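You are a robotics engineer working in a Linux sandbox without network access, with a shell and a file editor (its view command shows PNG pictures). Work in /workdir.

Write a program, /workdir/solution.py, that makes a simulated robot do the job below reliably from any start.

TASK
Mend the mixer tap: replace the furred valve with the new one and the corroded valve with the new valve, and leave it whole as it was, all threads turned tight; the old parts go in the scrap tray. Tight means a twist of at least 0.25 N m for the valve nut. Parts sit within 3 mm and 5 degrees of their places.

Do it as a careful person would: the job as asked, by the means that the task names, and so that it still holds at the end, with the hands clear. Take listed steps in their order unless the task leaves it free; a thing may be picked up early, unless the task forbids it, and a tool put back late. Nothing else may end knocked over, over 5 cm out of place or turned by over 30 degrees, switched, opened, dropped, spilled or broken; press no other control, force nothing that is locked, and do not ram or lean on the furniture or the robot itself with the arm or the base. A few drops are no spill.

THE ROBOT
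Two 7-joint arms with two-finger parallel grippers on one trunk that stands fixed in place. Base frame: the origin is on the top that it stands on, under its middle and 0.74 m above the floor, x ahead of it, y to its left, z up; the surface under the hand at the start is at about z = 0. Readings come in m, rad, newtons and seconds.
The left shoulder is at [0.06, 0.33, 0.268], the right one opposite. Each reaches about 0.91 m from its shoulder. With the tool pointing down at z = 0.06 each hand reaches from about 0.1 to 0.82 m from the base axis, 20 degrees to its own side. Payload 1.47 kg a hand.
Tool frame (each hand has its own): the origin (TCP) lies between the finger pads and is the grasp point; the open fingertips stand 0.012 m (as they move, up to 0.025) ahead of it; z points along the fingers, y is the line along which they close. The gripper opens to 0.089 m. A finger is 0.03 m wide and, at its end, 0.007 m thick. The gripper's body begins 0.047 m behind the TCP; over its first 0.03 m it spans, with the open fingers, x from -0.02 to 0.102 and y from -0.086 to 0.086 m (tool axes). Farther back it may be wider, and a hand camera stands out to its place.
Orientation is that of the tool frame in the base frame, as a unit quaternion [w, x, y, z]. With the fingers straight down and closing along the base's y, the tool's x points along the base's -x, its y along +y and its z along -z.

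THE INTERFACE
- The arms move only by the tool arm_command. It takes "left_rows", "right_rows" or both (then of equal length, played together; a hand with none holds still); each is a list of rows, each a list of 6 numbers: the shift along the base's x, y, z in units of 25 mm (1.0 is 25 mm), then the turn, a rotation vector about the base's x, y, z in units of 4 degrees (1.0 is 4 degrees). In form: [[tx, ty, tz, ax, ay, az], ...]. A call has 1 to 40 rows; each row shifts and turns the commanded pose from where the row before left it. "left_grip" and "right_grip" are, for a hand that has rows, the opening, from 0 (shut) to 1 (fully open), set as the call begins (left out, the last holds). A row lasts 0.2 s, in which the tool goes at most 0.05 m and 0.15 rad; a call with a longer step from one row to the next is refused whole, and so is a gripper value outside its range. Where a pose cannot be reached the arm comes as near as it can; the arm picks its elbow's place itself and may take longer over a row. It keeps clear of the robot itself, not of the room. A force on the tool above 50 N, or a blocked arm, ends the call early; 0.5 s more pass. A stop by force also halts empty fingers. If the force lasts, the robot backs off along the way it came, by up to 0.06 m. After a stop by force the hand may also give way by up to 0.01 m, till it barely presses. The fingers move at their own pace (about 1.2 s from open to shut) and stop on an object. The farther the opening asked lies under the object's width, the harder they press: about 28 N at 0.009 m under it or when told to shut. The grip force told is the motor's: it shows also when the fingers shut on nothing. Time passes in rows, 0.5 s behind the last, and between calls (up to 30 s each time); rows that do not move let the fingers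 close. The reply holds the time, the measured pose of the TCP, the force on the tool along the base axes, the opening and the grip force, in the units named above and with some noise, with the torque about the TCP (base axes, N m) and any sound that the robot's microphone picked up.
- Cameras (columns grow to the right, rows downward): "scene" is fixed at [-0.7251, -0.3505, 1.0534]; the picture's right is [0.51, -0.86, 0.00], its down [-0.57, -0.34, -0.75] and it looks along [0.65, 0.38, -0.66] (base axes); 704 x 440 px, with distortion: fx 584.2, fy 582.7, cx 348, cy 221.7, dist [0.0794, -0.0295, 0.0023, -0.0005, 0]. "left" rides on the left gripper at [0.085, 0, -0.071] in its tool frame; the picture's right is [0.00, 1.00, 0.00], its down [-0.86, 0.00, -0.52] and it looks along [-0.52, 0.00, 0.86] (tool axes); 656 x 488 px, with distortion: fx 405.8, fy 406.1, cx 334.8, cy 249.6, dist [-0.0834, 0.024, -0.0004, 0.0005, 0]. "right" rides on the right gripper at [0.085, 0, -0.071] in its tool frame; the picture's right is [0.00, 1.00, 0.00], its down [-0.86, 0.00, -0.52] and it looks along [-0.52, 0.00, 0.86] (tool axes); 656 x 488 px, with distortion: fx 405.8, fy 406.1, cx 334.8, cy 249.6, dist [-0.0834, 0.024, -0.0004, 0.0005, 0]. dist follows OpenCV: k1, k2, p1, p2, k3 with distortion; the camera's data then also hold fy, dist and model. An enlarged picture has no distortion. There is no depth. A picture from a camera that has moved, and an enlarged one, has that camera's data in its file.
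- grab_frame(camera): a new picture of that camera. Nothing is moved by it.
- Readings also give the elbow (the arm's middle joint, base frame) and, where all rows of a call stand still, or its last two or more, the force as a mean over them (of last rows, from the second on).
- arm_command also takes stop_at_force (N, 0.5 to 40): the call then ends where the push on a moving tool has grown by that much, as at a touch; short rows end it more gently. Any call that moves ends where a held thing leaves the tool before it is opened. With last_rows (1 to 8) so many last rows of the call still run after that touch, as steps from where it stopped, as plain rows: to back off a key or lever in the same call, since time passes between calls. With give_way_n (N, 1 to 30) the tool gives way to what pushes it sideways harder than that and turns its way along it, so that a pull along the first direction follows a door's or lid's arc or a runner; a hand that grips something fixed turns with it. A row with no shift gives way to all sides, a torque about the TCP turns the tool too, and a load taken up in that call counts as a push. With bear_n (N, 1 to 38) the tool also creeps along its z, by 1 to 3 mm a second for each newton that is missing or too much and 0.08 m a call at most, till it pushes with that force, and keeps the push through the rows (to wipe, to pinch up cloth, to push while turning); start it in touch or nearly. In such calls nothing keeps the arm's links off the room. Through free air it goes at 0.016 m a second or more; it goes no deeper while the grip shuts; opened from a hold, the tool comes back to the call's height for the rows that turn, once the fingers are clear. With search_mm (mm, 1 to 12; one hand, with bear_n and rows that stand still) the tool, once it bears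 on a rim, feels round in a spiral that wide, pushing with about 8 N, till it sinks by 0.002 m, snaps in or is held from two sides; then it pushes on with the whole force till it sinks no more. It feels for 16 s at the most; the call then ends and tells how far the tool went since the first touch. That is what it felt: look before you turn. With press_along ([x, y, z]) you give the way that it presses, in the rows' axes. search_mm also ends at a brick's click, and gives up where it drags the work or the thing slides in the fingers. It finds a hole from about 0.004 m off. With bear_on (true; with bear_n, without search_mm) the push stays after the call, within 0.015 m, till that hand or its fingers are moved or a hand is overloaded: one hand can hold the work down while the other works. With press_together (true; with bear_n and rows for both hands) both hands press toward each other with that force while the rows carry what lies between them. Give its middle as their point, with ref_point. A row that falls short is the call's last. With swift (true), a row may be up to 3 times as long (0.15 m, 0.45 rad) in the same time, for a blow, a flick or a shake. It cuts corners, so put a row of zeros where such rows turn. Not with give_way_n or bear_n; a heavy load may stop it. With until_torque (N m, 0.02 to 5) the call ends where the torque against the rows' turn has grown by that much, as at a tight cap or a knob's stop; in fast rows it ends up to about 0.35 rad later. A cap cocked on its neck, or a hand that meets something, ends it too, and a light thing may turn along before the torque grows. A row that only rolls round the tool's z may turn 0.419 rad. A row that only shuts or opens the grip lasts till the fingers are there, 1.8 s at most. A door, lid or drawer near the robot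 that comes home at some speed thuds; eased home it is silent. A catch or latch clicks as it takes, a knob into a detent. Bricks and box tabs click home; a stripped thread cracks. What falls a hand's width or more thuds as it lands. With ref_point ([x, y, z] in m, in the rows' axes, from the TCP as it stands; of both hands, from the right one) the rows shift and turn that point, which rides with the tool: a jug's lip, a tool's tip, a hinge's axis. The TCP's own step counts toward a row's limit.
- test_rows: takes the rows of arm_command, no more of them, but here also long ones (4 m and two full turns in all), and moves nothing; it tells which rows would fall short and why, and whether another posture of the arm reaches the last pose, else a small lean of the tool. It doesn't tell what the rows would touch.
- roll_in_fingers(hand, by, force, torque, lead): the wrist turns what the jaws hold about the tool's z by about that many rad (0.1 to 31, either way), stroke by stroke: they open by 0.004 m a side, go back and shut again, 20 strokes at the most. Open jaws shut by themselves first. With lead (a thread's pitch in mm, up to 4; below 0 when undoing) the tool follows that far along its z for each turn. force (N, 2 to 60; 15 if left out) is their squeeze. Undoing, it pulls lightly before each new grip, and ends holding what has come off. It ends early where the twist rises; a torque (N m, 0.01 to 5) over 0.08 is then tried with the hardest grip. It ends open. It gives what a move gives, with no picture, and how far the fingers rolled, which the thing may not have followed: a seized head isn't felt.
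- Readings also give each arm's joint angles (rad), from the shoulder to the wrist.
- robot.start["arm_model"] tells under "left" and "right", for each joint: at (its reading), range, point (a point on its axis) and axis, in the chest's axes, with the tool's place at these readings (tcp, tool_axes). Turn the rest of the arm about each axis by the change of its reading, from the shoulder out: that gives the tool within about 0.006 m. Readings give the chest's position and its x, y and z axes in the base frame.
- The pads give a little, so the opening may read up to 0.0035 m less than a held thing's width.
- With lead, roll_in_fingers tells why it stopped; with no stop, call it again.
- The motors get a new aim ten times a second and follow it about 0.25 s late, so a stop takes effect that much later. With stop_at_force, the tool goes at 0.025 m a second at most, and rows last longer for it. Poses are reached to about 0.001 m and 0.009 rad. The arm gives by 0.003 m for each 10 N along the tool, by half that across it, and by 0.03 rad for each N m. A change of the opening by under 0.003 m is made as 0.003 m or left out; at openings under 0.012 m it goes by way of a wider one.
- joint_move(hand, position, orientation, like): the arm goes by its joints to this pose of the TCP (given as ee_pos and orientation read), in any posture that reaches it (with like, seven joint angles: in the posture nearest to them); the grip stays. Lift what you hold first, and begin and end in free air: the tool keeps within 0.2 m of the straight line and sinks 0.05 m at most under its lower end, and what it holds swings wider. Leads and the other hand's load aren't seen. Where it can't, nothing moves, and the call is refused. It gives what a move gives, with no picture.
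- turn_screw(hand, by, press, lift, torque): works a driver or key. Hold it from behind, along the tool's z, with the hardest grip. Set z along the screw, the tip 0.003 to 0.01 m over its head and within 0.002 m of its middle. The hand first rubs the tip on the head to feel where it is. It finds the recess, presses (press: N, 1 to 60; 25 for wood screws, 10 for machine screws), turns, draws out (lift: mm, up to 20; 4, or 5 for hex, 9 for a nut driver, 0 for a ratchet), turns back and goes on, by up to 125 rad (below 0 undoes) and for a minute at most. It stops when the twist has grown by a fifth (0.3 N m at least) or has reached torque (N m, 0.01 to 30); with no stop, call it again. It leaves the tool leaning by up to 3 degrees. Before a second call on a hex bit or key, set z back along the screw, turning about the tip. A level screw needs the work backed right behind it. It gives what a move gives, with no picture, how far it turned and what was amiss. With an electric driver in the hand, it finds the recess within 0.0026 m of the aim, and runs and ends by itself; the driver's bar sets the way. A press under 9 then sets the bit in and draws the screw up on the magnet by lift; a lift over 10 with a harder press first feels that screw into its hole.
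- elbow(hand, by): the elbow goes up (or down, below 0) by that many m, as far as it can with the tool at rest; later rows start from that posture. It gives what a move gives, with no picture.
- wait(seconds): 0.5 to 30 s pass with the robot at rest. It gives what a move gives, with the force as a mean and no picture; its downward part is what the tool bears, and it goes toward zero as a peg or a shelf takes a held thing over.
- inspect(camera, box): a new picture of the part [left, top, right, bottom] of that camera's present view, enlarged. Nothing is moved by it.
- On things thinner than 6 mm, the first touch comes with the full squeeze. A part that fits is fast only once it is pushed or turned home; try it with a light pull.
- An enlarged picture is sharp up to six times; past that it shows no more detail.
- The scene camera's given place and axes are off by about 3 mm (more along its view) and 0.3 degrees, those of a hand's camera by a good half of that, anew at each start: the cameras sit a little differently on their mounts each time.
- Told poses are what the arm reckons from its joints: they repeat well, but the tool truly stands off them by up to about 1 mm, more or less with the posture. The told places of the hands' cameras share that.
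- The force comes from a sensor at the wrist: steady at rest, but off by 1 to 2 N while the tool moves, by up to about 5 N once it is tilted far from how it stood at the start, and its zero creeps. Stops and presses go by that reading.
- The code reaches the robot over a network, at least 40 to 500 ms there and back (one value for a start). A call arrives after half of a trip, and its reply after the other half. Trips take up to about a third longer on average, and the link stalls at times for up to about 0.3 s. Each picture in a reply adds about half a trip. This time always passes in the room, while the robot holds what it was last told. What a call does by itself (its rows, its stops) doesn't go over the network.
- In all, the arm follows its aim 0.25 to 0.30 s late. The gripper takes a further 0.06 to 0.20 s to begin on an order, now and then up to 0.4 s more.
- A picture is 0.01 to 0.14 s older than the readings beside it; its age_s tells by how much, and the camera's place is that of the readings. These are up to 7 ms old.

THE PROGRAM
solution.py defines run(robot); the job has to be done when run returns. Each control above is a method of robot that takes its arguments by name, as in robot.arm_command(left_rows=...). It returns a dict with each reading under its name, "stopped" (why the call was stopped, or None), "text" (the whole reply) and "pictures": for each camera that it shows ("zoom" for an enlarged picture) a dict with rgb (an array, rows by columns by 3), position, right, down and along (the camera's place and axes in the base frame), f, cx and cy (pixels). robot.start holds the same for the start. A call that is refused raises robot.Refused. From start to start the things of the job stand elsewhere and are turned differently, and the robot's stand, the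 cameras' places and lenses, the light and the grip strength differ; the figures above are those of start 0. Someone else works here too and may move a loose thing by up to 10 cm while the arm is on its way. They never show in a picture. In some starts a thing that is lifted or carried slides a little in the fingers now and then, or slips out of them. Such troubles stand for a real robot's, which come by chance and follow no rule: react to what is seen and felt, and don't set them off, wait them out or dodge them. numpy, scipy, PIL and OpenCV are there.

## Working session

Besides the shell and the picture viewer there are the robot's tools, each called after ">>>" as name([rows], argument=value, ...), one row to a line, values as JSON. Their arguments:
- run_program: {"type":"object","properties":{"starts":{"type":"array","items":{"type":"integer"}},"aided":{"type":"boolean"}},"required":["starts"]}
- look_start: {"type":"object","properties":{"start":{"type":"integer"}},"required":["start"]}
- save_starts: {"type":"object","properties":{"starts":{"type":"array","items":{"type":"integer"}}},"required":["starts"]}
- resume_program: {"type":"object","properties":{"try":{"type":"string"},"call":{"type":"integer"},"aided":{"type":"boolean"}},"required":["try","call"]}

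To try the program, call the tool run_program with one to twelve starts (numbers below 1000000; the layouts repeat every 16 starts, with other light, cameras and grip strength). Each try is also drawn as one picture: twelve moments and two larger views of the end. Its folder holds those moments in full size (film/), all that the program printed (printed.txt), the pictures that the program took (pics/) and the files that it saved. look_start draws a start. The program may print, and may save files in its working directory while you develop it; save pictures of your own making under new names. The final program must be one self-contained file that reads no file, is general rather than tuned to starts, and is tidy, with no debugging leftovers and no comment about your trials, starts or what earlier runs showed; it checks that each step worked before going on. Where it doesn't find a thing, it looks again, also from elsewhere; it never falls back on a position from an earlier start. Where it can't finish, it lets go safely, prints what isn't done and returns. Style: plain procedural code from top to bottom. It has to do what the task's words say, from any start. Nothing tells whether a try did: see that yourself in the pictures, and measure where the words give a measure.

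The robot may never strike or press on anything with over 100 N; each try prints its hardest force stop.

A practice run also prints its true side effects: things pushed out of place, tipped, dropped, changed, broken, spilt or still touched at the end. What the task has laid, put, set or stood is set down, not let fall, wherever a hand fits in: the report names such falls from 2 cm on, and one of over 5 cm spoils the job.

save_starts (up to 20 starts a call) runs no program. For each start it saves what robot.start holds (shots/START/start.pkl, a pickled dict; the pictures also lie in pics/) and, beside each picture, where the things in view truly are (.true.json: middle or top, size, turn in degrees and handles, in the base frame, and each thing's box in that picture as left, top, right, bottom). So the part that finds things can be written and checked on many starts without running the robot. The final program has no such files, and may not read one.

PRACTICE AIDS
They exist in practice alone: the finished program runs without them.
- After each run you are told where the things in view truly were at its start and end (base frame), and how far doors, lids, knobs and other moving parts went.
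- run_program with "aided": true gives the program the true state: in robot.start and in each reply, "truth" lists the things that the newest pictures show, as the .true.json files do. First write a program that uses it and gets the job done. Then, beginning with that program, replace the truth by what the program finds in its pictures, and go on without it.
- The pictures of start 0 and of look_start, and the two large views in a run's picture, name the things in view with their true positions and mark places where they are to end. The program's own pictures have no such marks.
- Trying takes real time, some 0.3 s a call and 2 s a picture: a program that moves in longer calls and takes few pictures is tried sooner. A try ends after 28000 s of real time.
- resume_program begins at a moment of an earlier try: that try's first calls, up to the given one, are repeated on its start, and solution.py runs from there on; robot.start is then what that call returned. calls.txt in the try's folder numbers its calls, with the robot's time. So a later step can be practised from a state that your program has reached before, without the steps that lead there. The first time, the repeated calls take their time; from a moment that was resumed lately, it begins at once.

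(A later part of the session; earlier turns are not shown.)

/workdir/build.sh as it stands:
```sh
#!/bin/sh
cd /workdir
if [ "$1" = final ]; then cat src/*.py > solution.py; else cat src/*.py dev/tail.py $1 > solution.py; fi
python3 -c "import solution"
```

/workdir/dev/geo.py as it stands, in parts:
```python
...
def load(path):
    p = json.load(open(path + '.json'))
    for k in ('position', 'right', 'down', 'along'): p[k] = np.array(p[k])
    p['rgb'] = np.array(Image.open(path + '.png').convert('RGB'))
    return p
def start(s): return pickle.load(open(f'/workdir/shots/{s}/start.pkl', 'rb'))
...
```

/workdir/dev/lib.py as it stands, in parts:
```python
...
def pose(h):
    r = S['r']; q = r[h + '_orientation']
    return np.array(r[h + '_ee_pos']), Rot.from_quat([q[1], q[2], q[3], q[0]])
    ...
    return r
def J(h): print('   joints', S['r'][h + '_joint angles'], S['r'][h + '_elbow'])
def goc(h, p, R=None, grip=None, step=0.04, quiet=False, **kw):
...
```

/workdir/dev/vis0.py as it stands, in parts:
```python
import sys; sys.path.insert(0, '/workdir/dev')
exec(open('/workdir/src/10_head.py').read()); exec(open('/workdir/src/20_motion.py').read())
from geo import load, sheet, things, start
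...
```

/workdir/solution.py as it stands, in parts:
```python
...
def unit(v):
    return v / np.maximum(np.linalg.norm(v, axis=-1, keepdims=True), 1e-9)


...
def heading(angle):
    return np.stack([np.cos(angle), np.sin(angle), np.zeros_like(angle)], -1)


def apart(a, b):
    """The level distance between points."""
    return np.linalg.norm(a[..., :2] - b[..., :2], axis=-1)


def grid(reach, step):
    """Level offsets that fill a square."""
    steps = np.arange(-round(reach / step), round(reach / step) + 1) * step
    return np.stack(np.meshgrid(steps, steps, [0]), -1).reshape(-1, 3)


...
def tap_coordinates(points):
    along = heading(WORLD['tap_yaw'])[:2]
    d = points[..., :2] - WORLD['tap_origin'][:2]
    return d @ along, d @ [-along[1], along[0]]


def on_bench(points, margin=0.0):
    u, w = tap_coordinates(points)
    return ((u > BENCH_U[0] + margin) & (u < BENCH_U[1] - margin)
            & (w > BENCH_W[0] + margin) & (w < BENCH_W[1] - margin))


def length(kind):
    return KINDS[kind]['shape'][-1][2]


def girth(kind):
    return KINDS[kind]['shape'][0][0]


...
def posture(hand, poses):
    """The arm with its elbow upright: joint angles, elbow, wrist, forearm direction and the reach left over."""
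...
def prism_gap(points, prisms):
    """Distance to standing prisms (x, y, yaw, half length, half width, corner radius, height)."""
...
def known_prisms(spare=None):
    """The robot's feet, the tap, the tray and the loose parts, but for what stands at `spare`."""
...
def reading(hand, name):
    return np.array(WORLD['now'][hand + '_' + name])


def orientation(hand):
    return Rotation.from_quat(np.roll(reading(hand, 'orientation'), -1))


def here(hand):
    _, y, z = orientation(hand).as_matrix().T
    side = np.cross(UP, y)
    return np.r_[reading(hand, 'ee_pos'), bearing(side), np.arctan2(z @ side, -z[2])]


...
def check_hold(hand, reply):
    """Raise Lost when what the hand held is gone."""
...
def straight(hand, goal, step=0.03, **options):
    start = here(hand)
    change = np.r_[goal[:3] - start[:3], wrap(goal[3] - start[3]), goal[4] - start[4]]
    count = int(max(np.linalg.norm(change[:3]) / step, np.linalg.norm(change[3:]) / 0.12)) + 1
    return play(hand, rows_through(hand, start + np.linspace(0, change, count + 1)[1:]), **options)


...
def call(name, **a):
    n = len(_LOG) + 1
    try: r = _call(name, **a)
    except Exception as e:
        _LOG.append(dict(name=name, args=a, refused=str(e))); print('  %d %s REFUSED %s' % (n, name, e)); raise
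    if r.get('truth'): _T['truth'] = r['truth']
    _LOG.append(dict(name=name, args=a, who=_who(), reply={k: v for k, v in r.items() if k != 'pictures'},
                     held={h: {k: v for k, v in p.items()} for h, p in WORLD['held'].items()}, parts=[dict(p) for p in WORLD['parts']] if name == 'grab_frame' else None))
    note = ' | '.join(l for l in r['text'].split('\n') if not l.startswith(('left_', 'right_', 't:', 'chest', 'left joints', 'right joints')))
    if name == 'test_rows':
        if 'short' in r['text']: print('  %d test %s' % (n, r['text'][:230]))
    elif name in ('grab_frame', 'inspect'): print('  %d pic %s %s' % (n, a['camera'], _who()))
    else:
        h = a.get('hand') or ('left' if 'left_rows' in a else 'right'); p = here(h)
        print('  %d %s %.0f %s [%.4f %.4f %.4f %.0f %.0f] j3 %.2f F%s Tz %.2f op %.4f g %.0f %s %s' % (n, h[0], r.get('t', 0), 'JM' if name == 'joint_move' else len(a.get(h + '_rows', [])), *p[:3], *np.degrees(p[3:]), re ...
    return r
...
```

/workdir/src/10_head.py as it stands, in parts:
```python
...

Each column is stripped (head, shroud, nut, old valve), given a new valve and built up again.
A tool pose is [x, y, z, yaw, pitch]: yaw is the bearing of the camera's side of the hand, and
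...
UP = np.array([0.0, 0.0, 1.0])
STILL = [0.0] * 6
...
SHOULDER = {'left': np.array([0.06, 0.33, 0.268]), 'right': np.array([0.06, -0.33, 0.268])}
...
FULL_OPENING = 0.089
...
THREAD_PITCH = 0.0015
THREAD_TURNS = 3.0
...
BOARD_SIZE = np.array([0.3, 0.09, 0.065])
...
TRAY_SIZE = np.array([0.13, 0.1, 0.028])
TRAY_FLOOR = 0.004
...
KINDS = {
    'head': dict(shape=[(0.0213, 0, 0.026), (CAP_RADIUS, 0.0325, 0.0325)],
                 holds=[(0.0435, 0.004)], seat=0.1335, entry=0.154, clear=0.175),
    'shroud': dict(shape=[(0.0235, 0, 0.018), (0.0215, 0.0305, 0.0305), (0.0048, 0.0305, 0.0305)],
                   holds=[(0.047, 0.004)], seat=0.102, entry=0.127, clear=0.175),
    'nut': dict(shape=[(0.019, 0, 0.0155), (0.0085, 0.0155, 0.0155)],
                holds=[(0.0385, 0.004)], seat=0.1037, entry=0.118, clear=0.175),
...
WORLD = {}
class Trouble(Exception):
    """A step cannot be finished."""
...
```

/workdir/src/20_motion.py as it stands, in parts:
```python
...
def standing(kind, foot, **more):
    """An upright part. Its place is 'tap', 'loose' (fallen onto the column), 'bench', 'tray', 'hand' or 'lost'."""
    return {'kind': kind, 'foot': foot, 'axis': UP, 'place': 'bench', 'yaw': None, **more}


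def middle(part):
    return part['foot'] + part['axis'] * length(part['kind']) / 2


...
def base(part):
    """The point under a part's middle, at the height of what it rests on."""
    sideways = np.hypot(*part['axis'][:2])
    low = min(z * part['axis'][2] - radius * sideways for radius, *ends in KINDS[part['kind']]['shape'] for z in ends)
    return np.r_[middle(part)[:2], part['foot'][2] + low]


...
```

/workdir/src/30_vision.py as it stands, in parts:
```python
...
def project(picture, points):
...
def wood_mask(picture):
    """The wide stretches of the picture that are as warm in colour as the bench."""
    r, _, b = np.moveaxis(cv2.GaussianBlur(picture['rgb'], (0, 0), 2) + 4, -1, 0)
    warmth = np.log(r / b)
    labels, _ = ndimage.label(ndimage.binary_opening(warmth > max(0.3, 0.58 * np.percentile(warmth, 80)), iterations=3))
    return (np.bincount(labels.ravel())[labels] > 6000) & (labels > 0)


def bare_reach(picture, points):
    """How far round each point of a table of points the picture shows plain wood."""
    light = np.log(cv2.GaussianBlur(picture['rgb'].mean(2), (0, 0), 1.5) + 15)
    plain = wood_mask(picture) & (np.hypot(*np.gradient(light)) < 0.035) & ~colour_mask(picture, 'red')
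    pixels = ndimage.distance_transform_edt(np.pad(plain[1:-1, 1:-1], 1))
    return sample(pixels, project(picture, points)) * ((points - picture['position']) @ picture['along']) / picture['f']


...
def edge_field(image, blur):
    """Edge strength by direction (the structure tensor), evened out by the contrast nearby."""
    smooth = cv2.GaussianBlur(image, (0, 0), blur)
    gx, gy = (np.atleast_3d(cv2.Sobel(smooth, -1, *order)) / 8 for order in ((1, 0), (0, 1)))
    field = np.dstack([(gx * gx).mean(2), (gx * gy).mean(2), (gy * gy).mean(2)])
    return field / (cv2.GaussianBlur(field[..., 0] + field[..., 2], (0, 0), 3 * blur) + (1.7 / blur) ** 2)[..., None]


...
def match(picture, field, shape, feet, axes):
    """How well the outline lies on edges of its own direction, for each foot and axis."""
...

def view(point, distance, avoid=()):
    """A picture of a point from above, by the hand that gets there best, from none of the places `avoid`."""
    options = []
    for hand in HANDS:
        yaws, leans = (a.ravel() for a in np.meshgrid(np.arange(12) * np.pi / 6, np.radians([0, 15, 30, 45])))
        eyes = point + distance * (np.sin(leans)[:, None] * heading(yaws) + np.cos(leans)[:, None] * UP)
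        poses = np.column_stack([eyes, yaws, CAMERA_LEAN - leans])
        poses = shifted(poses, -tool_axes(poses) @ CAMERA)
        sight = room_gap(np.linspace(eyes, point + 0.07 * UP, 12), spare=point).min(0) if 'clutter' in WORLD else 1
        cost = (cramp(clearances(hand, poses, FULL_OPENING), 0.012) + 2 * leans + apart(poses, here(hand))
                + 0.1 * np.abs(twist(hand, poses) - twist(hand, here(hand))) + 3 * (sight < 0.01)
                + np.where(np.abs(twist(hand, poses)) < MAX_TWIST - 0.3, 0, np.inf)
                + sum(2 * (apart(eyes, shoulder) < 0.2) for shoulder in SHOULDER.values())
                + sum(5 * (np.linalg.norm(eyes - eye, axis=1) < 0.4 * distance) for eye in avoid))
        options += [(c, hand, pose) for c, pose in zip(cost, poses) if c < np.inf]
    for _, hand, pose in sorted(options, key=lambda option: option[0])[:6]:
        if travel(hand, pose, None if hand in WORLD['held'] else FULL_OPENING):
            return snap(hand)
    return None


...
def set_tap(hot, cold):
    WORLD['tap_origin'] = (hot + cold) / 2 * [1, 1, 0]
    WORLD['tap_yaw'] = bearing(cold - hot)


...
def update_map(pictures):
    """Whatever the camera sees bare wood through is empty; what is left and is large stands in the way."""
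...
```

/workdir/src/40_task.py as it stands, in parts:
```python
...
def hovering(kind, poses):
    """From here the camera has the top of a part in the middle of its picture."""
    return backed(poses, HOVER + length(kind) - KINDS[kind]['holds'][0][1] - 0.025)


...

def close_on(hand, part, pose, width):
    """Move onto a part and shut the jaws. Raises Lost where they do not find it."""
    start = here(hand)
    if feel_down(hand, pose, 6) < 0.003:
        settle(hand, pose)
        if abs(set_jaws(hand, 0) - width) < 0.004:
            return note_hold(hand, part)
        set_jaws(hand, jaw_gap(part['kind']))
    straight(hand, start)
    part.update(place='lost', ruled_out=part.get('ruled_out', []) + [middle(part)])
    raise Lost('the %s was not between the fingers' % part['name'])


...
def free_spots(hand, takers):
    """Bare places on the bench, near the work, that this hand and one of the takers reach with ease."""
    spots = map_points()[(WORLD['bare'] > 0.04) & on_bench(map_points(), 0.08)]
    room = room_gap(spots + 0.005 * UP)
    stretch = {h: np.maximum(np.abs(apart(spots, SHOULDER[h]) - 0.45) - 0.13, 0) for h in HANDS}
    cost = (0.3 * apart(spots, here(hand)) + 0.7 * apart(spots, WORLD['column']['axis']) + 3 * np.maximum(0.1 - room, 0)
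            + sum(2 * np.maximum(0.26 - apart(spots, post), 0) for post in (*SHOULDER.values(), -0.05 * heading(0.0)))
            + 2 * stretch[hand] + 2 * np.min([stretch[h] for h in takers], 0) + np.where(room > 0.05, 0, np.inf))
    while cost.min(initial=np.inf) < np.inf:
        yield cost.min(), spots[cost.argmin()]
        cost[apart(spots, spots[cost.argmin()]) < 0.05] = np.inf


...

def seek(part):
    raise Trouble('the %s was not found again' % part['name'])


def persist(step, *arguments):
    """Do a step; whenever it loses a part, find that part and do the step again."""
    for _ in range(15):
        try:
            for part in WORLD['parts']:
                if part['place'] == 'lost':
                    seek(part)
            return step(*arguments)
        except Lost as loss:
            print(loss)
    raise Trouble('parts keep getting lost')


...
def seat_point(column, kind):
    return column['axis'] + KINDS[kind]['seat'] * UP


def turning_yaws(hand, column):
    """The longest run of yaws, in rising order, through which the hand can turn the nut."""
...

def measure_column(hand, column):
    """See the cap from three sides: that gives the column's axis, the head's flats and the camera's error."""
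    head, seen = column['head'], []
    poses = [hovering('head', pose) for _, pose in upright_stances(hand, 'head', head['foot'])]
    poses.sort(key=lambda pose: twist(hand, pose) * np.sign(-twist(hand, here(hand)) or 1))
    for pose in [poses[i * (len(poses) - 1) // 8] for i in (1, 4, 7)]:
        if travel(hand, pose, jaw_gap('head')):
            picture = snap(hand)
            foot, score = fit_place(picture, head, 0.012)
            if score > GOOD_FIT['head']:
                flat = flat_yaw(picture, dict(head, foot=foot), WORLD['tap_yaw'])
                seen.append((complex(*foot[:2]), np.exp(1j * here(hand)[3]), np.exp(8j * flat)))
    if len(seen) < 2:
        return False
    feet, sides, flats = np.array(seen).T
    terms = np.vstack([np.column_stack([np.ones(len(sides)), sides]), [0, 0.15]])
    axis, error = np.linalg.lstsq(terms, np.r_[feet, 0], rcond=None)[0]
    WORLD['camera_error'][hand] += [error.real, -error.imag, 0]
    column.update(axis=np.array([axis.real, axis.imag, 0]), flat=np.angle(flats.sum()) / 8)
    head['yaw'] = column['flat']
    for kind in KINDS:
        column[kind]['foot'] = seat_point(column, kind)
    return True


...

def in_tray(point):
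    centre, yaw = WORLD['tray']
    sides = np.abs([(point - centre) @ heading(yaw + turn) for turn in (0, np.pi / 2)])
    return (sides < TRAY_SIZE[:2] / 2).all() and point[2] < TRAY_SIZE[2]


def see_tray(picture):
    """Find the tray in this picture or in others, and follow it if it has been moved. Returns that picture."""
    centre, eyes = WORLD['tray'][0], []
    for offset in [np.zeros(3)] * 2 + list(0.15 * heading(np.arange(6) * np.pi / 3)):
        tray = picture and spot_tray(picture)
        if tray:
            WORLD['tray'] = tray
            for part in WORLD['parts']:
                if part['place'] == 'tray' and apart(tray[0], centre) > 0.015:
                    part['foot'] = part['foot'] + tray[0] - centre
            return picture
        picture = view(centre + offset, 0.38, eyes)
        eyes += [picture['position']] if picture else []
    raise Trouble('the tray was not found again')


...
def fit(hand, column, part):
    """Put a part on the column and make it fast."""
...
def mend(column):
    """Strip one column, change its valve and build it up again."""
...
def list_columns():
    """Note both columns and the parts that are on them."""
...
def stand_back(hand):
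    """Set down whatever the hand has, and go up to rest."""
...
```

```bash
cd /workdir && python3 - <<'E'
m=open('src/40_task.py').read()
i=m.index("def seek(part):"); j=m.index("def persist")
m=m[:i]+'''def ground_height(points):
    """The height of the bench, the board or the tray's floor under these points."""
    u, w = tap_coordinates(points)
    on_board = (np.abs(u) < BOARD_SIZE[0] / 2) & (np.abs(w) < BOARD_SIZE[1] / 2)
    return np.where(on_board, BOARD_SIZE[2], TRAY_FLOOR * over_tray(points))


def sightings(picture, part, centre, reach):
    """(score, middle, axis) for the likeliest ways in which a part may rest round a point, the best first."""
    kind, field = part['kind'], edge_field(picture['rgb'], 2)
    spots = centre + grid(reach, 2.8 * np.linalg.norm(centre - picture['position']) / picture['f'])
    spots = spots[on_bench(spots, -0.02)] * [1, 1, 0]
    spots += ground_height(spots)[:, None] * UP
    pixels = project(picture, spots)
    spots = spots[((pixels > 20) & (pixels < np.array(picture['rgb'].shape[1::-1]) - 20)).all(1)]
    spots = spots[prism_gap(spots + 0.01 * UP, known_prisms()) > 0.004]
    spots = spots[np.concatenate([bare_reach(picture, some[None] + 0.012 * UP)[0] for some in np.array_split(spots, 4)]) < 0.011]
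    found = []
    for axis in [UP, -UP, *heading(np.arange(24) * np.pi / 12)] if len(spots) else []:
        middles = spots + (length(kind) / 2 if axis[2] else girth(kind)) * UP
        scores = match(picture, field, KINDS[kind]['shape'], middles - axis * length(kind) / 2, axis)
        for _ in range(4):
            found.append((scores.max(), middles[scores.argmax()], axis))
            scores[apart(middles, middles[scores.argmax()]) < 0.02] = -1
    return sorted(found, key=lambda sighting: -sighting[0])


def fit_freely(pictures, kind, centre, axis):
    """Shift and tilt a part until its outline suits all pictures. Returns its mean score, middle and axis."""
    def best(middles, axes, blur):
        feet = middles - axes * length(kind) / 2
        scores = np.mean([match(picture, field, KINDS[kind]['shape'], feet, axes)
                          for picture, field in zip(pictures, fields[blur])], 0)
        return scores.max(), middles[scores.argmax()], axes[scores.argmax()]

    fields = {blur: [edge_field(picture['rgb'], blur) for picture in pictures] for blur in (3, 1.5)}
    ray = pictures[0]['position'] - centre
    middles = centre + np.arange(-centre[2] + 0.007, 0.17 - centre[2], 0.002)[:, None] * ray / ray[2]
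    score, centre, axis = best(middles, np.tile(axis, (len(middles), 1)), 3)
    for size, blur in [(3, 3)] * 3 + [(1.5, 3), (1.5, 1.5), (1, 1.5), (0.5, 1.5), (0.3, 1.5)]:
        change = size * WORLD['dice'].normal(0, 1, (2, 300, 3)) * np.linspace(0, 1, 300)[:, None] ** 0.5
        score, centre, axis = best(centre + 0.001 * change[0], unit(axis + 0.06 * change[1]), blur)
    return score, centre, axis


def seek(part):
    """Find a part again: by touch if it may have fallen onto the column, else by looking round where it was."""
    kind, centre = part['kind'], part['foot'] * [1, 1, 0]
    ruled_out = part.setdefault('ruled_out', [])
    column = WORLD['column']['axis']
    if apart(centre, column) < 0.06 and all(apart(column, place) > 0.01 for place in ruled_out):
        rest = KINDS[kind]['seat'] + THREAD_PITCH * THREAD_TURNS * (kind == 'nut')
        return part.update(place='loose', foot=column + rest * UP, axis=UP, yaw=WORLD['tap_yaw'] if kind == 'head' else None)
    eyes, tried = [], []
    for offset in [np.zeros(3)] * 2 + list(0.2 * heading(np.arange(6) * np.pi / 3)):
        picture = view(centre + offset, 0.36, eyes)
        if picture is None:
            continue
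        eyes.append(picture['position'])
        found = sightings(picture, part, centre + offset, 0.16)
        for _ in range(2):
            found = [sighting for sighting in found if all(apart(sighting[1], place) > 0.015 for place in tried)]
            if not found:
                break
            spot, pictures = found[0][1], [picture]
            tried.append(spot)
            for _ in range(2):
                pictures += filter(None, [view(spot, 0.22, [other['position'] for other in pictures], 0.5)])
            starts = [sighting for sighting in found if apart(sighting[1], spot) < 0.015][:5]
            starts += [(0, start[1], -start[2]) for start in starts]
            score, spot, axis = max((fit_freely(pictures, kind, *start[1:]) for start in starts), key=lambda fit: fit[0])
            if score > 0.5:
                axis = UP * np.sign(axis[2]) if abs(axis[2]) > 0.985 else axis
                part.update(foot=spot - axis * length(kind) / 2, axis=axis, yaw=None)
                return part.update(place='tray' if in_tray(base(part)) else 'bench')
    raise Trouble('the %s was not found again' % part['name'])


'''+m[j:]
i=m.index("def in_tray"); j=m.index("def see_tray")
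m=m[:i]+'''def over_tray(points):
    centre, yaw = WORLD['tray']
    sides = (points - centre) @ heading(yaw + np.array([0, np.pi / 2])).T
    return (np.abs(sides) < TRAY_SIZE[:2] / 2).all(-1)


def in_tray(point):
    return over_tray(point) and point[2] < 0.015


'''+m[j:]
open('src/40_task.py','w').write(m)
v=open('src/30_vision.py').read()
v=v.replace('''def view(point, distance, avoid=()):
    """A picture of a point from above, by the hand that gets there best, from none of the places `avoid`."""''','''def view(point, distance, avoid=(), lean=0.0):
    """A picture of a point from about this lean, by the hand that gets there best, from none of the places `avoid`."""''')
v=v.replace("0.012) + 2 * leans + apart","0.012) + 2 * np.abs(leans - lean) + apart")
v=v.replace("np.linspace(eyes, point + 0.07 * UP, 12), spare=point).min(0)","np.linspace(eyes, eyes * 0.15 + point * 0.85, 16), spare=point).min(0)")
v=v.replace("sum(5 * (np.linalg.norm(eyes - eye, axis=1) < 0.4 * distance) for eye in avoid)","sum(5 * (unit(eyes - point) @ unit(eye - point) > 0.91) for eye in avoid)")
open('src/30_vision.py','w').write(v)
h=open('src/10_head.py').read()
h=h.replace("[(0.0235, 0, 0.018), (0.0215,","[(0.0235, 0, 0.018), (0.0215, 0, 0), (0.0215,").replace("[(0.019, 0, 0.0155), (0.0085,","[(0.019, 0, 0.0155), (0.015, 0, 0), (0.0085,")
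open('src/10_head.py','w').write(h)
E
cat > dev/tail.py <<'E'


# ---- dev only
import pickle as _pk, time as _tm, sys as _sys, traceback as _tb
_run, _call, _fit_place, _seek, _play, _fit_freely = run, call, fit_place, seek, play, fit_freely
_LOG = []; _T = {'truth': []}; _DROP = np.random.default_rng(1); _SEEKS = []
DEV_INHAND = False; DEV_DROP = 0.0; DEV_MAXDROPS = 8
def _who():
    f = _sys._getframe(2); names = []
    while f and len(names) < 9:
        n = f.f_code.co_name
        if n in ('_run', 'run'): break
        if n not in ('play', 'call', '<listcomp>', '<genexpr>', 'persist', 'mend', '_w', 'follow', 'swing', 'take') and n not in names[-1:]: names.append(n)
        f = f.f_back
    return '<'.join(names[:4])
def _near(mid, kind):
    c = [t for t in _T['truth'] if 'centre' in t and kind in t['name'] and 'block' not in t['name'] and (kind != 'valve' or 'nut' not in t['name'])]
    return min(c, key=lambda t: np.linalg.norm(np.array(t['centre']) - mid), default=None)
def call(name, **a):
    n = len(_LOG) + 1
    try: r = _call(name, **a)
    except Exception as e:
        _LOG.append(dict(name=name, args=a, refused=str(e))); print('  %d %s REFUSED %s' % (n, name, e)); raise
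    if r.get('truth'): _T['truth'] = r['truth']
    _LOG.append(dict(name=name, args=a, who=_who(), reply={k: v for k, v in r.items() if k != 'pictures'},
                     held={h: {k: v for k, v in p.items()} for h, p in WORLD['held'].items()}, parts=[dict(p) for p in WORLD['parts']] if name == 'grab_frame' else None,
                     err={h: e.copy() for h, e in WORLD['camera_error'].items()}, tray=WORLD.get('tray')))
    note = ' | '.join(l for l in r['text'].split('\n') if not l.startswith(('left_', 'right_', 't:', 'chest', 'left joints', 'right joints')))
    note = note.replace('the force on the tool changed by as much as was asked', 'touch').split('; the commanded')[0]
    if name == 'test_rows':
        if 'short' in r['text']: print('  %d test %s' % (n, r['text'][:230]))
    elif name in ('grab_frame', 'inspect'): print('  %d pic %s %s' % (n, a['camera'], _who()))
    else:
        h = a.get('hand') or ('left' if 'left_rows' in a else 'right'); p = here(h)
        print('  %d %s %.0f %s [%.4f %.4f %.4f %.0f %.0f] j3 %.2f F%s Tz %.2f op %.4f g %.0f %s %s' % (n, h[0], r.get('t', 0), 'JM' if name == 'joint_move' else len(a.get(h + '_rows', [])), *p[:3], *np.degrees(p[3:]), reading(h, 'joint angles')[2], str(reading(h, 'force').tolist()).replace(',', ''), reading(h, 'wrist_torque')[2], reading(h, 'opening'), reading(h, 'grasp_force'), _who(), note[:150]))
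    return r
def fit_place(picture, part, reach):
    f, s = _fit_place(picture, part, reach)
    if 'name' in part:
        mid = middle(dict(part, foot=f)); t = _near(mid, part['kind'])
        print('   FIT', part['name'], mid.round(4), 'score %.2f' % s, 'truth', t and (t['name'], t['centre'], t['tilt']))
    return f, s
def fit_freely(pictures, kind, centre, axis):
    s, c, a = _fit_freely(pictures, kind, centre, axis)
    print('   free %.2f' % s, c.round(3), a.round(2))
    return s, c, a
def seek(part):
    n0, lost_at = len(_LOG), part['foot'].copy()
    try: _seek(part)
    finally:
        _SEEKS.append(dict(first=n0 + 1, last=len(_LOG), lost_at=lost_at, part=dict(part)))
        t = _near(middle(part), part['kind'])
        print('   SEEK', part['name'], 'lost at', lost_at.round(3), '->', part['place'], middle(part).round(4), 'tilt %.0f' % np.degrees(np.arccos(np.clip(part['axis'][2], -1, 1))), 'truth', t and (t['name'], t['centre'], t['tilt'], t['yaw']))
def play(hand, rows, opening=None, **options):
    part = WORLD['held'].get(hand)
    if part and len(rows) > 1 and _T.get('drops', 0) < DEV_MAXDROPS and _DROP.random() < DEV_DROP and 'bear_n' not in options:
        k = _DROP.integers(1, len(rows))
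        if not _play(hand, rows[:k], opening, **options)['stopped']:
            _T['drops'] = _T.get('drops', 0) + 1
            call('arm_command', **{hand + '_rows': [STILL] * 3, hand + '_grip': (reading(hand, 'opening') + 0.012) / FULL_OPENING})
            print('   DROP', part['name'], here(hand).round(3))
            check_hold(hand, dict(text='left the tool'))
    return _play(hand, rows, opening, **options)
def _inhand(hand, tag):
    part = WORLD['held'].get(hand)
    if not part: return
    call('grab_frame', camera=hand); axes = orientation(hand).as_matrix(); p = here(hand)[:3]
    t = _near(p + axes @ part['grasp'], part['kind'])
    if t: print('   INHAND', tag, part['name'], 'true mid', (1000 * (np.array(t['centre']) - p) @ axes).round(1), 'thought', (1000 * part['grasp']).round(1), 'tilt', t['tilt'], t['name'])
def _after(name, tag):
    f = globals()[name]
    def _w(hand, *a, **k):
        r = f(hand, *a, **k); _inhand(hand, tag); return r
    globals()[name] = _w
def run(robot):
    global _DROP
    np.set_printoptions(suppress=True, linewidth=200, precision=4)
    _DROP = np.random.default_rng(int(robot.start['pictures']['scene']['rgb'].sum()))
    if robot.start.get('truth') and DEV_INHAND:
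        _after('carry_over', 'arrived')
    try:
        _run(robot)
    except Exception:
        _tb.print_exc(file=_sys.stdout)
    _pk.dump(dict(log=_LOG, seeks=_SEEKS, start={k: v for k, v in robot.start.items() if k != 'pictures'}, world={k: v for k, v in WORLD.items() if k not in ('robot', 'clutter')}), open('log.pkl', 'wb'))
    print('cpu %.0f' % _tm.process_time()); print(' ' * 2500)
E
cat > dev/mock.py <<'E'
import pickle,sys,time,types,numpy as np,glob
from scipy.spatial.transform import Rotation as R
S=types.ModuleType('S'); exec(compile(''.join(open(f).read() for f in sorted(glob.glob('/workdir/src/*.py'))),'solution.py','exec'),S.__dict__)
np.set_printoptions(suppress=True,precision=3,linewidth=200)
class Robot:
    class Refused(Exception): pass
    def __init__(s,start): s.start=start; s.now={k:v for k,v in start.items() if k.startswith(('left','right'))}; s.n=0; s.rows=0; s.maxz=[]
    def rep(s,text=''): s.n+=1; return dict(s.now,text=text,stopped=None)
    def put(s,h,p,q):
        s.now[h+'_ee_pos']=list(p); s.now[h+'_orientation']=list(np.roll(q.as_quat(),1)); S.WORLD['now'].update(s.now)
        s.now[h+'_joint angles']=list(S.posture(h,S.here(h)[None])[0][0])
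    def arm_command(s,**a):
        h='left' if 'left_rows' in a else 'right'; p=np.array(s.now[h+'_ee_pos']); q=R.from_quat(np.roll(s.now[h+'_orientation'],-1))
        for r in a[h+'_rows']:
            assert np.linalg.norm(r[:3])*0.025<=0.05 and (np.radians(4*np.linalg.norm(r[3:]))<=0.15 or (np.linalg.norm(r[3:5])<0.3 and np.radians(4*abs(r[5]))<0.41)),r
            p=p+0.025*np.array(r[:3]); q=R.from_rotvec(np.radians(4*np.array(r[3:])))*q; s.rows+=1
        if h+'_grip' in a: s.now[h+'_opening']=a[h+'_grip']*0.089 or s.width
        s.put(h,p,q); return s.rep()
    def joint_move(s,hand,position,orientation,like): s.put(hand,position,R.from_quat(np.roll(orientation,-1))); return s.rep()
    def test_rows(s,**a): return s.rep('every row is in reach')
def wrap(name,pre=None,post=None):
    f=getattr(S,name)
    def g(*a,**k):
        if pre: pre(*a,**k)
        r=f(*a,**k)
        if post: post(r,*a,**k)
        return r
    setattr(S,name,g)
def setup(s):
    D=pickle.load(open(f'/workdir/runs/024_start{s}/log.pkl','rb')); W=S.WORLD; W.clear(); w=D['world']; rb=Robot(D['start'])
    W.update(robot=rb,now=dict(rb.now),parts=[],columns=[],held={},dice=np.random.default_rng(0),camera_error={h:np.zeros(3) for h in S.HANDS},**{k:w[k] for k in ('tap_origin','tap_yaw','tray','heights','bare')})
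    S.list_columns(); S.update_map([])
    first=next(e for e in D['log'] if e.get('parts') and 'measure_column' in e['who'])
    for p in first['parts']:
        if p['name']=='new valve': W['parts'].append(S.standing('valve',p['foot'],name='new valve'))
    rb.now.update({k:v for k,v in first['reply'].items() if k.startswith(('left','right'))}); W['now'].update(rb.now)
    return rb
S.snap=lambda h:None; S.look_again=lambda h,p:None; S.bare_reach=lambda *a:np.ones((1,1)); S.see_tray=lambda p:None
S.fit_place=lambda pic,part,r:(part['foot'],2); S.flat_yaw=lambda p,h,g:g; S.press_cap=lambda *a:None; S.holds_fast=lambda *a:True
def _sd(hand,column,yaws):
    del S.WORLD['held'][hand]; column['nut'].update(place='tap',foot=S.seat_point(column,'nut')); S.straight(hand,S.hovering('nut',S.here(hand))); return True
S.screw_down=_sd
wrap('close_on',pre=lambda h,p,pose,w:setattr(S.WORLD['robot'],'width',w))
wrap('unscrew',pre=lambda h,c:(setattr(S.WORLD['robot'],'width',0.0385),print(' stroke %.0f'%np.degrees(np.ptp(S.turning_yaws(h,c))),end='')))
wrap('pick_up',post=lambda g,part,*a:print(' | %s %s c%.0f s%d%s'%(part['name'],g['hand'][0],g['cost'],g['stops'],'' if not any(g['style']) else ' (%.0f,%d,%g)'%(np.degrees(g['style'][0]),*g['style'][1:])),end=''))
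wrap('let_go',pre=lambda h,place,z:place=='bench' and print(' ->%s'%S.here(h)[:2].round(2),end=''))
wrap('route',post=lambda r,h,g,*a:r is None and print(' NOROUTE',h[0],g,end=''))
if __name__=='__main__':
  for s in map(int,sys.argv[1:]):
    t=time.time(); rb=setup(s); print('\n==',s,end='')
    try:
        for c in S.WORLD['columns']: S.mend(c)
        for h in S.HANDS: S.stand_back(h)
    except S.Trouble as e: print('\nTROUBLE',e)
    print('\n  calls',rb.n,'rows',rb.rows,'%.0f s'%(time.time()-t))
E
./build.sh && cd dev && (python3 mock.py 0 1 2 > /tmp/a.txt 2>&1 & python3 mock.py 7 9 10 > /tmp/b.txt 2>&1; wait; cat /tmp/a.txt /tmp/b.txt)
```

```text
== 0 | hot head r c0 s0 ->[0.3  0.19] | hot shroud r c1 s0 ->[0.01 0.17] stroke 153 ->[0.25 0.25] | hot valve l c1 s0 | new valve r c8 s1 (15,0,0) ->[0.41 0.23] | new valve r c0 s0 | hot nut r c1 s0 | hot shroud r c1 s0 | hot head r c0 s0 | cold head l c0 s0 ->[0.37 0.23] | cold shroud l c1 s0 ->[ 0.22 -0.19] stroke 286 ->[0.5  0.23] | cold valve l c1 s0 | new valve l c0 s0 | cold nut l c0 s0 | cold shroud l c0 s0 | cold head l c0 s0
  calls 339 rows 1996 40 s

== 1 | hot head l c0 s0 ->[ 0.35 -0.05] | hot shroud l c1 s0 ->[0.29 0.07] stroke 286 ->[ 0.47 -0.08] | hot valve r c1 s0 | new valve l c16 s1 (55,0,-0.008) ->[0.41 0.07] | new valve l c0 s0 | hot nut l c0 s0 | hot shroud l c0 s0 | hot head l c0 s0 | cold head l c0 s0 ->[ 0.35 -0.07] | cold shroud l c2 s0 ->[ 0.47 -0.08] stroke 184 ->[0.32 0.05] | cold valve r c1 s0 (15,0,0) | new valve r c7 s1 ->[0.44 0.04] | new valve l c0 s0 | cold nut l c0 s0 | cold shroud l c0 s0 | cold head l c0 s0
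  calls 348 rows 2129 43 s

== 2 | hot head r c0 s0 ->[0.36 0.05] | hot shroud r c1 s0 ->[ 0.37 -0.24] stroke 286 ->[ 0.55 -0.24] | hot valve r c2 s0 (28,0,0) | new valve r c6 s0 | hot nut r c0 s0 | hot shroud r c0 s0 | hot head r c0 s0 | cold head r c0 s0 ->[ 0.59 -0.24] | cold shroud r c1 s0 ->[ 0.46 -0.24] stroke 286 ->[0.4  0.06] | cold valve r c2 s0 (40,0,0) | new valve r c2 s0 | cold nut r c0 s0 | cold shroud r c0 s0 | cold head r c0 s0
  calls 255 rows 1777 33 s

== 7 | hot head l c0 s0 ->[0.35 0.04] | hot shroud l c1 s0 ->[0.33 0.16] stroke 286 ->[ 0.44 -0.04] | hot valve l c1 s0 (15,0,0) | new valve l c1 s0 | hot nut l c0 s0 | hot shroud l c0 s0 | hot head l c0 s0 | cold head l c0 s0 ->[0.35 0.04] | cold shroud l c1 s0 ->[ 0.48 -0.07] stroke 184 ->[0.47 0.06] | cold valve r c2 s0 (28,0,0) | new valve r c8 s1 (-15,0,0) ->[0.33 0.16] | new valve l c0 s0 | cold nut l c0 s0 | cold shroud l c0 s0 | cold head l c0 s0
  calls 324 rows 1999 44 s

== 9 | hot head r c0 s0 ->[0.4  0.14] | hot shroud r c1 s0 ->[ 0.38 -0.13] stroke 286 ->[0.35 0.21] | hot valve l c1 s0 | new valve r c0 s0 | hot nut r c1 s0 | hot shroud r c0 s0 | hot head r c0 s0 | cold head l c0 s0 ->[ 0.38 -0.09] | cold shroud l c1 s0 ->[ 0.29 -0.2 ] stroke 286 ->[0.4  0.14] | cold valve l c1 s0 | new valve r c8 s1 (-15,0,0) ->[ 0.37 -0.17] | new valve l c1 s0 | cold nut l c0 s0 | cold shroud l c0 s0 | cold head l c0 s0
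  calls 339 rows 2107 42 s

== 10 | hot head l c0 s0 ->[0.4  0.41] | hot shroud l c1 s0 ->[0.34 0.52] stroke 286 ->[0.51 0.35] | hot valve l c1 s0 | new valve l c16 s1 (-15,0,0.008) ->[0.48 0.52] | new valve l c0 s0 | hot nut l c0 s0 | hot shroud l c0 s0 | hot head l c0 s0 | cold head l c0 s0 ->[0.4  0.35] | cold shroud l c1 s0 ->[ 0.31 -0.01] stroke 286 ->[0.51 0.21] | cold valve l c1 s0 | new valve l c0 s0 | cold nut l c0 s0 | cold shroud l c0 s0 | cold head l c0 s0
  calls 286 rows 1940 40 s
```

```bash
cd /workdir && python3 - <<'E'
m=open('src/40_task.py').read()
m=m.replace("np.abs(apart(spots, SHOULDER[h]) - 0.45) - 0.13","np.abs(apart(spots, SHOULDER[h]) - 0.48) - 0.18").replace("sum(2 * np.maximum(0.26 - apart(spots, post)","sum(3 * np.maximum(0.26 - apart(spots, post)")
open('src/40_task.py','w').write(m)
E
echo "DEV_INHAND = True" > dev/x.py; ./build.sh dev/x.py
```

```text
(no output)
```

>>> run_program(starts=[32,33,34,39,41,42], aided=true)

```text
start 32: the program ran to its end; ended at 865 s after 478 calls; force stops 0; side effects: none; picture: runs/025_start32/film.png
truly, at the start (base frame, m): new valve middle [0.258, 0.363, 0.033], turned -178.0 degrees; tap shroud middle [0.155, 0.19, 0.117], turned -90.0 degrees; new valve middle [0.263, 0.54, 0.033], turned 106.0 degrees; tap shroud middle [0.155, 0.01, 0.117], turned -90.0 degrees; hot tap head middle [0.155, 0.19, 0.15], turned -90.0 degrees; cold tap head middle [0.155, 0.01, 0.15], turned -90.0 degrees; tap scrap top [0.058, -0.142, 0.004], turned -56.0 degrees; mixer tap leaflet middle [0.439, -0.085, 0.133], turned -104.0 degrees
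truly, at the end (base frame, m): tap shroud middle [0.155, 0.191, 0.117], turned -89.0 degrees; tap shroud middle [0.24, -0.14, 0.015], turned 165.0 degrees; hot tap head middle [0.155, 0.19, 0.15], turned -91.0 degrees; valve nut middle [0.47, 0.23, 0.008], turned -67.0 degrees; cold tap head middle [0.341, 0.219, 0.016], turned -46.0 degrees; furred valve middle [0.057, -0.141, 0.037], turned -135.0 degrees; corroded valve middle [0.089, -0.156, 0.037], turned -42.0 degrees; tap scrap top [0.058, -0.142, 0.004], turned -56.0 degrees; mixer tap leaflet middle [0.439, -0.085, 0.133], turned -104.0 degrees

start 33: the program ran to its end; ended at 766 s after 406 calls; force stops 0; side effects: none; picture: runs/025_start33/film.png
truly, at the start (base frame, m): new valve middle [0.21, 0.177, 0.033], turned -136.0 degrees; tap shroud middle [0.205, -0.11, 0.117], turned -90.0 degrees; new valve middle [0.27, -0.134, 0.033], turned -26.0 degrees; tap shroud middle [0.205, -0.29, 0.117], turned -90.0 degrees; hot tap head middle [0.205, -0.11, 0.15], turned -90.0 degrees; cold tap head middle [0.205, -0.29, 0.15], turned -90.0 degrees; tap scrap top [0.272, -0.543, 0.004], turned -95.0 degrees; valve block middle [0.205, 0.08, 0.008], turned -90.0 degrees
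truly, at the end (base frame, m): new valve middle [0.21, 0.177, 0.033], turned -136.0 degrees; tap shroud middle [0.205, -0.111, 0.117], turned -105.0 degrees; new valve middle [0.205, -0.111, 0.121], turned 18.0 degrees; tap shroud middle [0.205, -0.29, 0.117], turned -90.0 degrees; hot tap head middle [0.205, -0.11, 0.15], turned -94.0 degrees; cold tap head middle [0.205, -0.29, 0.15], turned -90.0 degrees; furred valve middle [0.274, -0.544, 0.037], turned 40.0 degrees; tap scrap top [0.272, -0.543, 0.004], turned -95.0 degrees; valve block middle [0.205, 0.08, 0.008], turned -90.0 degrees

start 34: the program ran to its end; ended at 867 s after 495 calls; force stops 0; side effects: none; picture: runs/025_start34/film.png
truly, at the start (base frame, m): new valve middle [0.46, -0.163, 0.033], turned 24.0 degrees; tap shroud middle [0.41, -0.095, 0.117], turned 0.0 degrees; new valve middle [0.123, 0.024, 0.033], turned -13.0 degrees; tap shroud middle [0.59, -0.095, 0.117], turned 0.0 degrees; hot tap head middle [0.41, -0.095, 0.15], turned 0.0 degrees; cold tap head middle [0.59, -0.095, 0.15], turned 0.0 degrees; tap scrap top [0.835, -0.122, 0.004], turned 37.0 degrees; valve block middle [0.22, -0.095, 0.008], turned 0.0 degrees
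truly, at the end (base frame, m): new valve middle [0.409, -0.095, 0.121], turned 99.0 degrees; tap shroud middle [0.41, -0.095, 0.117], turned -59.0 degrees; tap shroud middle [0.591, -0.095, 0.117], turned -15.0 degrees; hot tap head middle [0.41, -0.095, 0.15], turned -5.0 degrees; cold tap head middle [0.59, -0.095, 0.15], turned 2.0 degrees; furred valve middle [0.811, -0.141, 0.037], turned -14.0 degrees; corroded valve middle [0.859, -0.105, 0.037], turned -60.0 degrees; tap scrap top [0.835, -0.122, 0.004], turned 37.0 degrees; scrap tray middle [0.835, -0.122, 0.014], turned 37.0 degrees

start 39: the program ran to its end; ended at 501 s after 298 calls; force stops 0; side effects: none; picture: runs/025_start39/film.png
truly, at the start (base frame, m): new valve middle [0.024, 0.218, 0.033], turned -25.0 degrees; tap shroud middle [0.205, -0.01, 0.117], turned -90.0 degrees; new valve middle [0.098, -0.077, 0.033], turned 91.0 degrees; tap shroud middle [0.205, -0.19, 0.117], turned -90.0 degrees; hot tap head middle [0.205, -0.01, 0.15], turned -90.0 degrees; cold tap head middle [0.205, -0.19, 0.15], turned -90.0 degrees; mixer tap leaflet middle [0.452, -0.417, 0.133], turned -80.0 degrees; scrap tray middle [0.198, -0.394, 0.014], turned -111.0 degrees
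truly, at the end (base frame, m): new valve middle [0.024, 0.218, 0.033], turned -25.0 degrees; tap shroud middle [0.29, 0.171, 0.015], turned -105.0 degrees; new valve middle [0.205, -0.01, 0.121], turned -134.0 degrees; tap shroud middle [0.205, -0.19, 0.117], turned -90.0 degrees; hot tap head middle [0.35, 0.041, 0.016], turned -91.0 degrees; cold tap head middle [0.205, -0.19, 0.15], turned -90.0 degrees; furred valve middle [0.209, -0.369, 0.037], turned -120.0 degrees; tap scrap top [0.198, -0.394, 0.004], turned -111.0 degrees

start 41: the program ran to its end; ended at 1479 s after 833 calls; force stops 0; side effects: none; picture: runs/025_start41/film.png
truly, at the start (base frame, m): new valve middle [0.093, 0.231, 0.033], turned -122.0 degrees; tap shroud middle [0.255, 0.14, 0.117], turned -90.0 degrees; new valve middle [0.123, 0.119, 0.033], turned 74.0 degrees; tap shroud middle [0.255, -0.04, 0.117], turned -90.0 degrees; hot tap head middle [0.255, 0.14, 0.15], turned -90.0 degrees; cold tap head middle [0.255, -0.04, 0.15], turned -90.0 degrees; tap scrap top [0.132, -0.177, 0.004], turned -81.0 degrees; mixer tap leaflet middle [0.563, -0.177, 0.133], turned -105.0 degrees; scrap tray middle [0.132, -0.177, 0.014], turned -81.0 degrees; valve block middle [0.255, 0.33, 0.008], turned -90.0 degrees
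truly, at the end (base frame, m): tap shroud middle [0.255, 0.141, 0.117], turned -22.0 degrees; tap shroud middle [0.255, -0.041, 0.117], turned -90.0 degrees; hot tap head middle [0.255, 0.14, 0.15], turned -90.0 degrees; cold tap head middle [0.255, -0.04, 0.15], turned -89.0 degrees; furred valve middle [0.135, -0.178, 0.037], turned -59.0 degrees; corroded valve middle [0.128, -0.146, 0.037], turned -105.0 degrees; tap scrap top [0.132, -0.177, 0.004], turned -81.0 degrees; mixer tap leaflet middle [0.563, -0.177, 0.133], turned -105.0 degrees

start 42: the program ran to its end; ended at 1002 s after 585 calls; force stops 0; side effects: none; picture: runs/025_start42/film.png
truly, at the start (base frame, m): new valve middle [0.188, 0.548, 0.033], turned -4.0 degrees; tap shroud middle [0.255, 0.34, 0.117], turned -90.0 degrees; new valve middle [0.319, 0.332, 0.033], turned -114.0 degrees; tap shroud middle [0.255, 0.16, 0.117], turned -90.0 degrees; hot tap head middle [0.255, 0.34, 0.15], turned -90.0 degrees; cold tap head middle [0.255, 0.16, 0.15], turned -90.0 degrees; tap scrap top [0.154, -0.053, 0.004], turned -126.0 degrees; mixer tap leaflet middle [0.525, -0.109, 0.133], turned -78.0 degrees
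truly, at the end (base frame, m): tap shroud middle [0.256, 0.339, 0.117], turned -90.0 degrees; tap shroud middle [0.256, 0.16, 0.117], turned -135.0 degrees; hot tap head middle [0.255, 0.34, 0.15], turned -85.0 degrees; cold tap head middle [0.255, 0.16, 0.15], turned -89.0 degrees; furred valve middle [0.155, -0.055, 0.037], turned 180.0 degrees; corroded valve middle [0.172, -0.03, 0.037], turned 28.0 degrees; tap scrap top [0.154, -0.053, 0.004], turned -126.0 degrees; mixer tap leaflet middle [0.525, -0.109, 0.133], turned -78.0 degrees; scrap tray middle [0.154, -0.053, 0.014], turned -126.0 degrees
```

```bash
cd /workdir && cat > dev/sum.sh <<'E'
#!/bin/sh
# summary of a run number
for d in /workdir/runs/$1_*; do echo "== $(basename $d) $(grep -c ' test ' $d/printed.txt) short tests, $(grep -c REFUSED $d/printed.txt) refused, $(grep cpu $d/printed.txt)"; grep -v '^ ' $d/printed.txt | grep -v '^cpu' | cut -c1-200; grep -h "SEEK\|DROP\|Error" $d/printed.txt | cut -c1-200; done
E
chmod +x dev/sum.sh; dev/sum.sh 025
```

```text
== 025_start32 1 short tests, 0 refused, cpu 42
not finished: the new valve cannot be reached
== 025_start33 9 short tests, 10 refused, cpu 53
the hot valve slipped out of the fingers
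the hot nut slipped out of the fingers
not finished: neither hand can work at the cold column
   SEEK hot valve lost at [ 0.204 -0.111  0.   ] -> loose [ 0.2041 -0.1104  0.121 ] tilt 0 truth ('new valve', [0.27, -0.134, 0.033], 0, -26.0)
   SEEK hot nut lost at [ 0.348 -0.126  0.   ] -> bench [ 0.2766 -0.0536  0.0093] tilt 0 truth ('valve nut', [0.278, -0.054, 0.008], 0, -34.0)
== 025_start34 0 short tests, 0 refused, cpu 44
the hot nut is not where it was
   SEEK hot nut lost at [ 0.541 -0.24   0.   ] -> bench [ 0.4587 -0.2032  0.0089] tilt 0 truth ('valve nut', [0.458, -0.201, 0.008], 0, -85.0)
== 025_start39 0 short tests, 1 refused, cpu 76
the hot nut slipped out of the fingers
the hot nut was not between the fingers
the hot nut is not where it was
the hot nut is not where it was
the hot nut is not where it was
the hot nut is not where it was
the hot nut is not where it was
not finished: the hot nut cannot be reached
   SEEK hot nut lost at [ 0.249 -0.006  0.   ] -> loose [ 0.2043 -0.0109  0.116 ] tilt 0 truth ('valve nut', [0.713, -0.243, 0.02], 90, -165.0)
   SEEK hot nut lost at [ 0.204 -0.011  0.108] -> bench [0.2363 0.1442 0.0229] tilt 86 truth None
   SEEK hot nut lost at [0.229 0.144 0.022] -> bench [0.2218 0.1883 0.0015] tilt 90 truth None
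   SEEK hot nut lost at [0.23  0.188 0.002] -> bench [0.237  0.2145 0.0005] tilt 90 truth None
   SEEK hot nut lost at [0.229 0.215 0.001] -> bench [0.2367 0.2138 0.0004] tilt 89 truth None
   SEEK hot nut lost at [0.244 0.214 0.   ] -> bench [0.2564 0.0685 0.0482] tilt 90 truth None
   SEEK hot nut lost at [0.249 0.068 0.048] -> bench [ 0.2372 -0.0284  0.0391] tilt 111 truth None
== 025_start41 1 short tests, 0 refused, cpu 133
the hot shroud slipped out of the fingers
the new valve slipped out of the fingers
the new valve was not between the fingers
the new valve is not where it was
the new valve is not where it was
the new valve is not where it was
the cold nut slipped out of the fingers
   SEEK hot shroud lost at [0.401 0.154 0.   ] -> bench [0.4785 0.1679 0.0161] tilt 0 truth ('tap shroud', [0.479, 0.167, 0.015], 0, -126.0)
   SEEK new valve lost at [0.38  0.241 0.   ] -> bench [0.2497 0.3021 0.0033] tilt 153 truth ('new valve', [0.378, 0.234, 0.033], 0, -96.0)
   SEEK new valve lost at [0.261 0.3   0.033] -> bench [0.2547 0.3591 0.0055] tilt 180 truth ('new valve', [0.378, 0.234, 0.033], 0, -96.0)
   SEEK new valve lost at [0.255 0.359 0.038] -> bench [0.2578 0.3593 0.0245] tilt 162 truth ('new valve', [0.378, 0.234, 0.033], 0, -96.0)
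   SEEK new valve lost at [0.267 0.364 0.056] -> bench [0.2547 0.3584 0.006 ] tilt 180 truth ('new valve', [0.378, 0.234, 0.033], 0, -96.0)
   SEEK new valve lost at [0.255 0.358 0.039] -> bench [0.3787 0.2349 0.032 ] tilt 0 truth ('new valve', [0.378, 0.234, 0.033], 0, -96.0)
   SEEK cold nut lost at [0.401 0.141 0.   ] -> bench [0.3932 0.1436 0.0079] tilt 0 truth ('valve nut', [0.393, 0.143, 0.008], 0, -36.0)
== 025_start42 0 short tests, 0 refused, cpu 54
the hot valve is not seen in the tray
   SEEK hot valve lost at [ 0.155 -0.054  0.004] -> tray [ 0.155  -0.0543  0.004 ] tilt 180 truth ('furred valve', [0.155, -0.055, 0.037], 0, 180.0)
```

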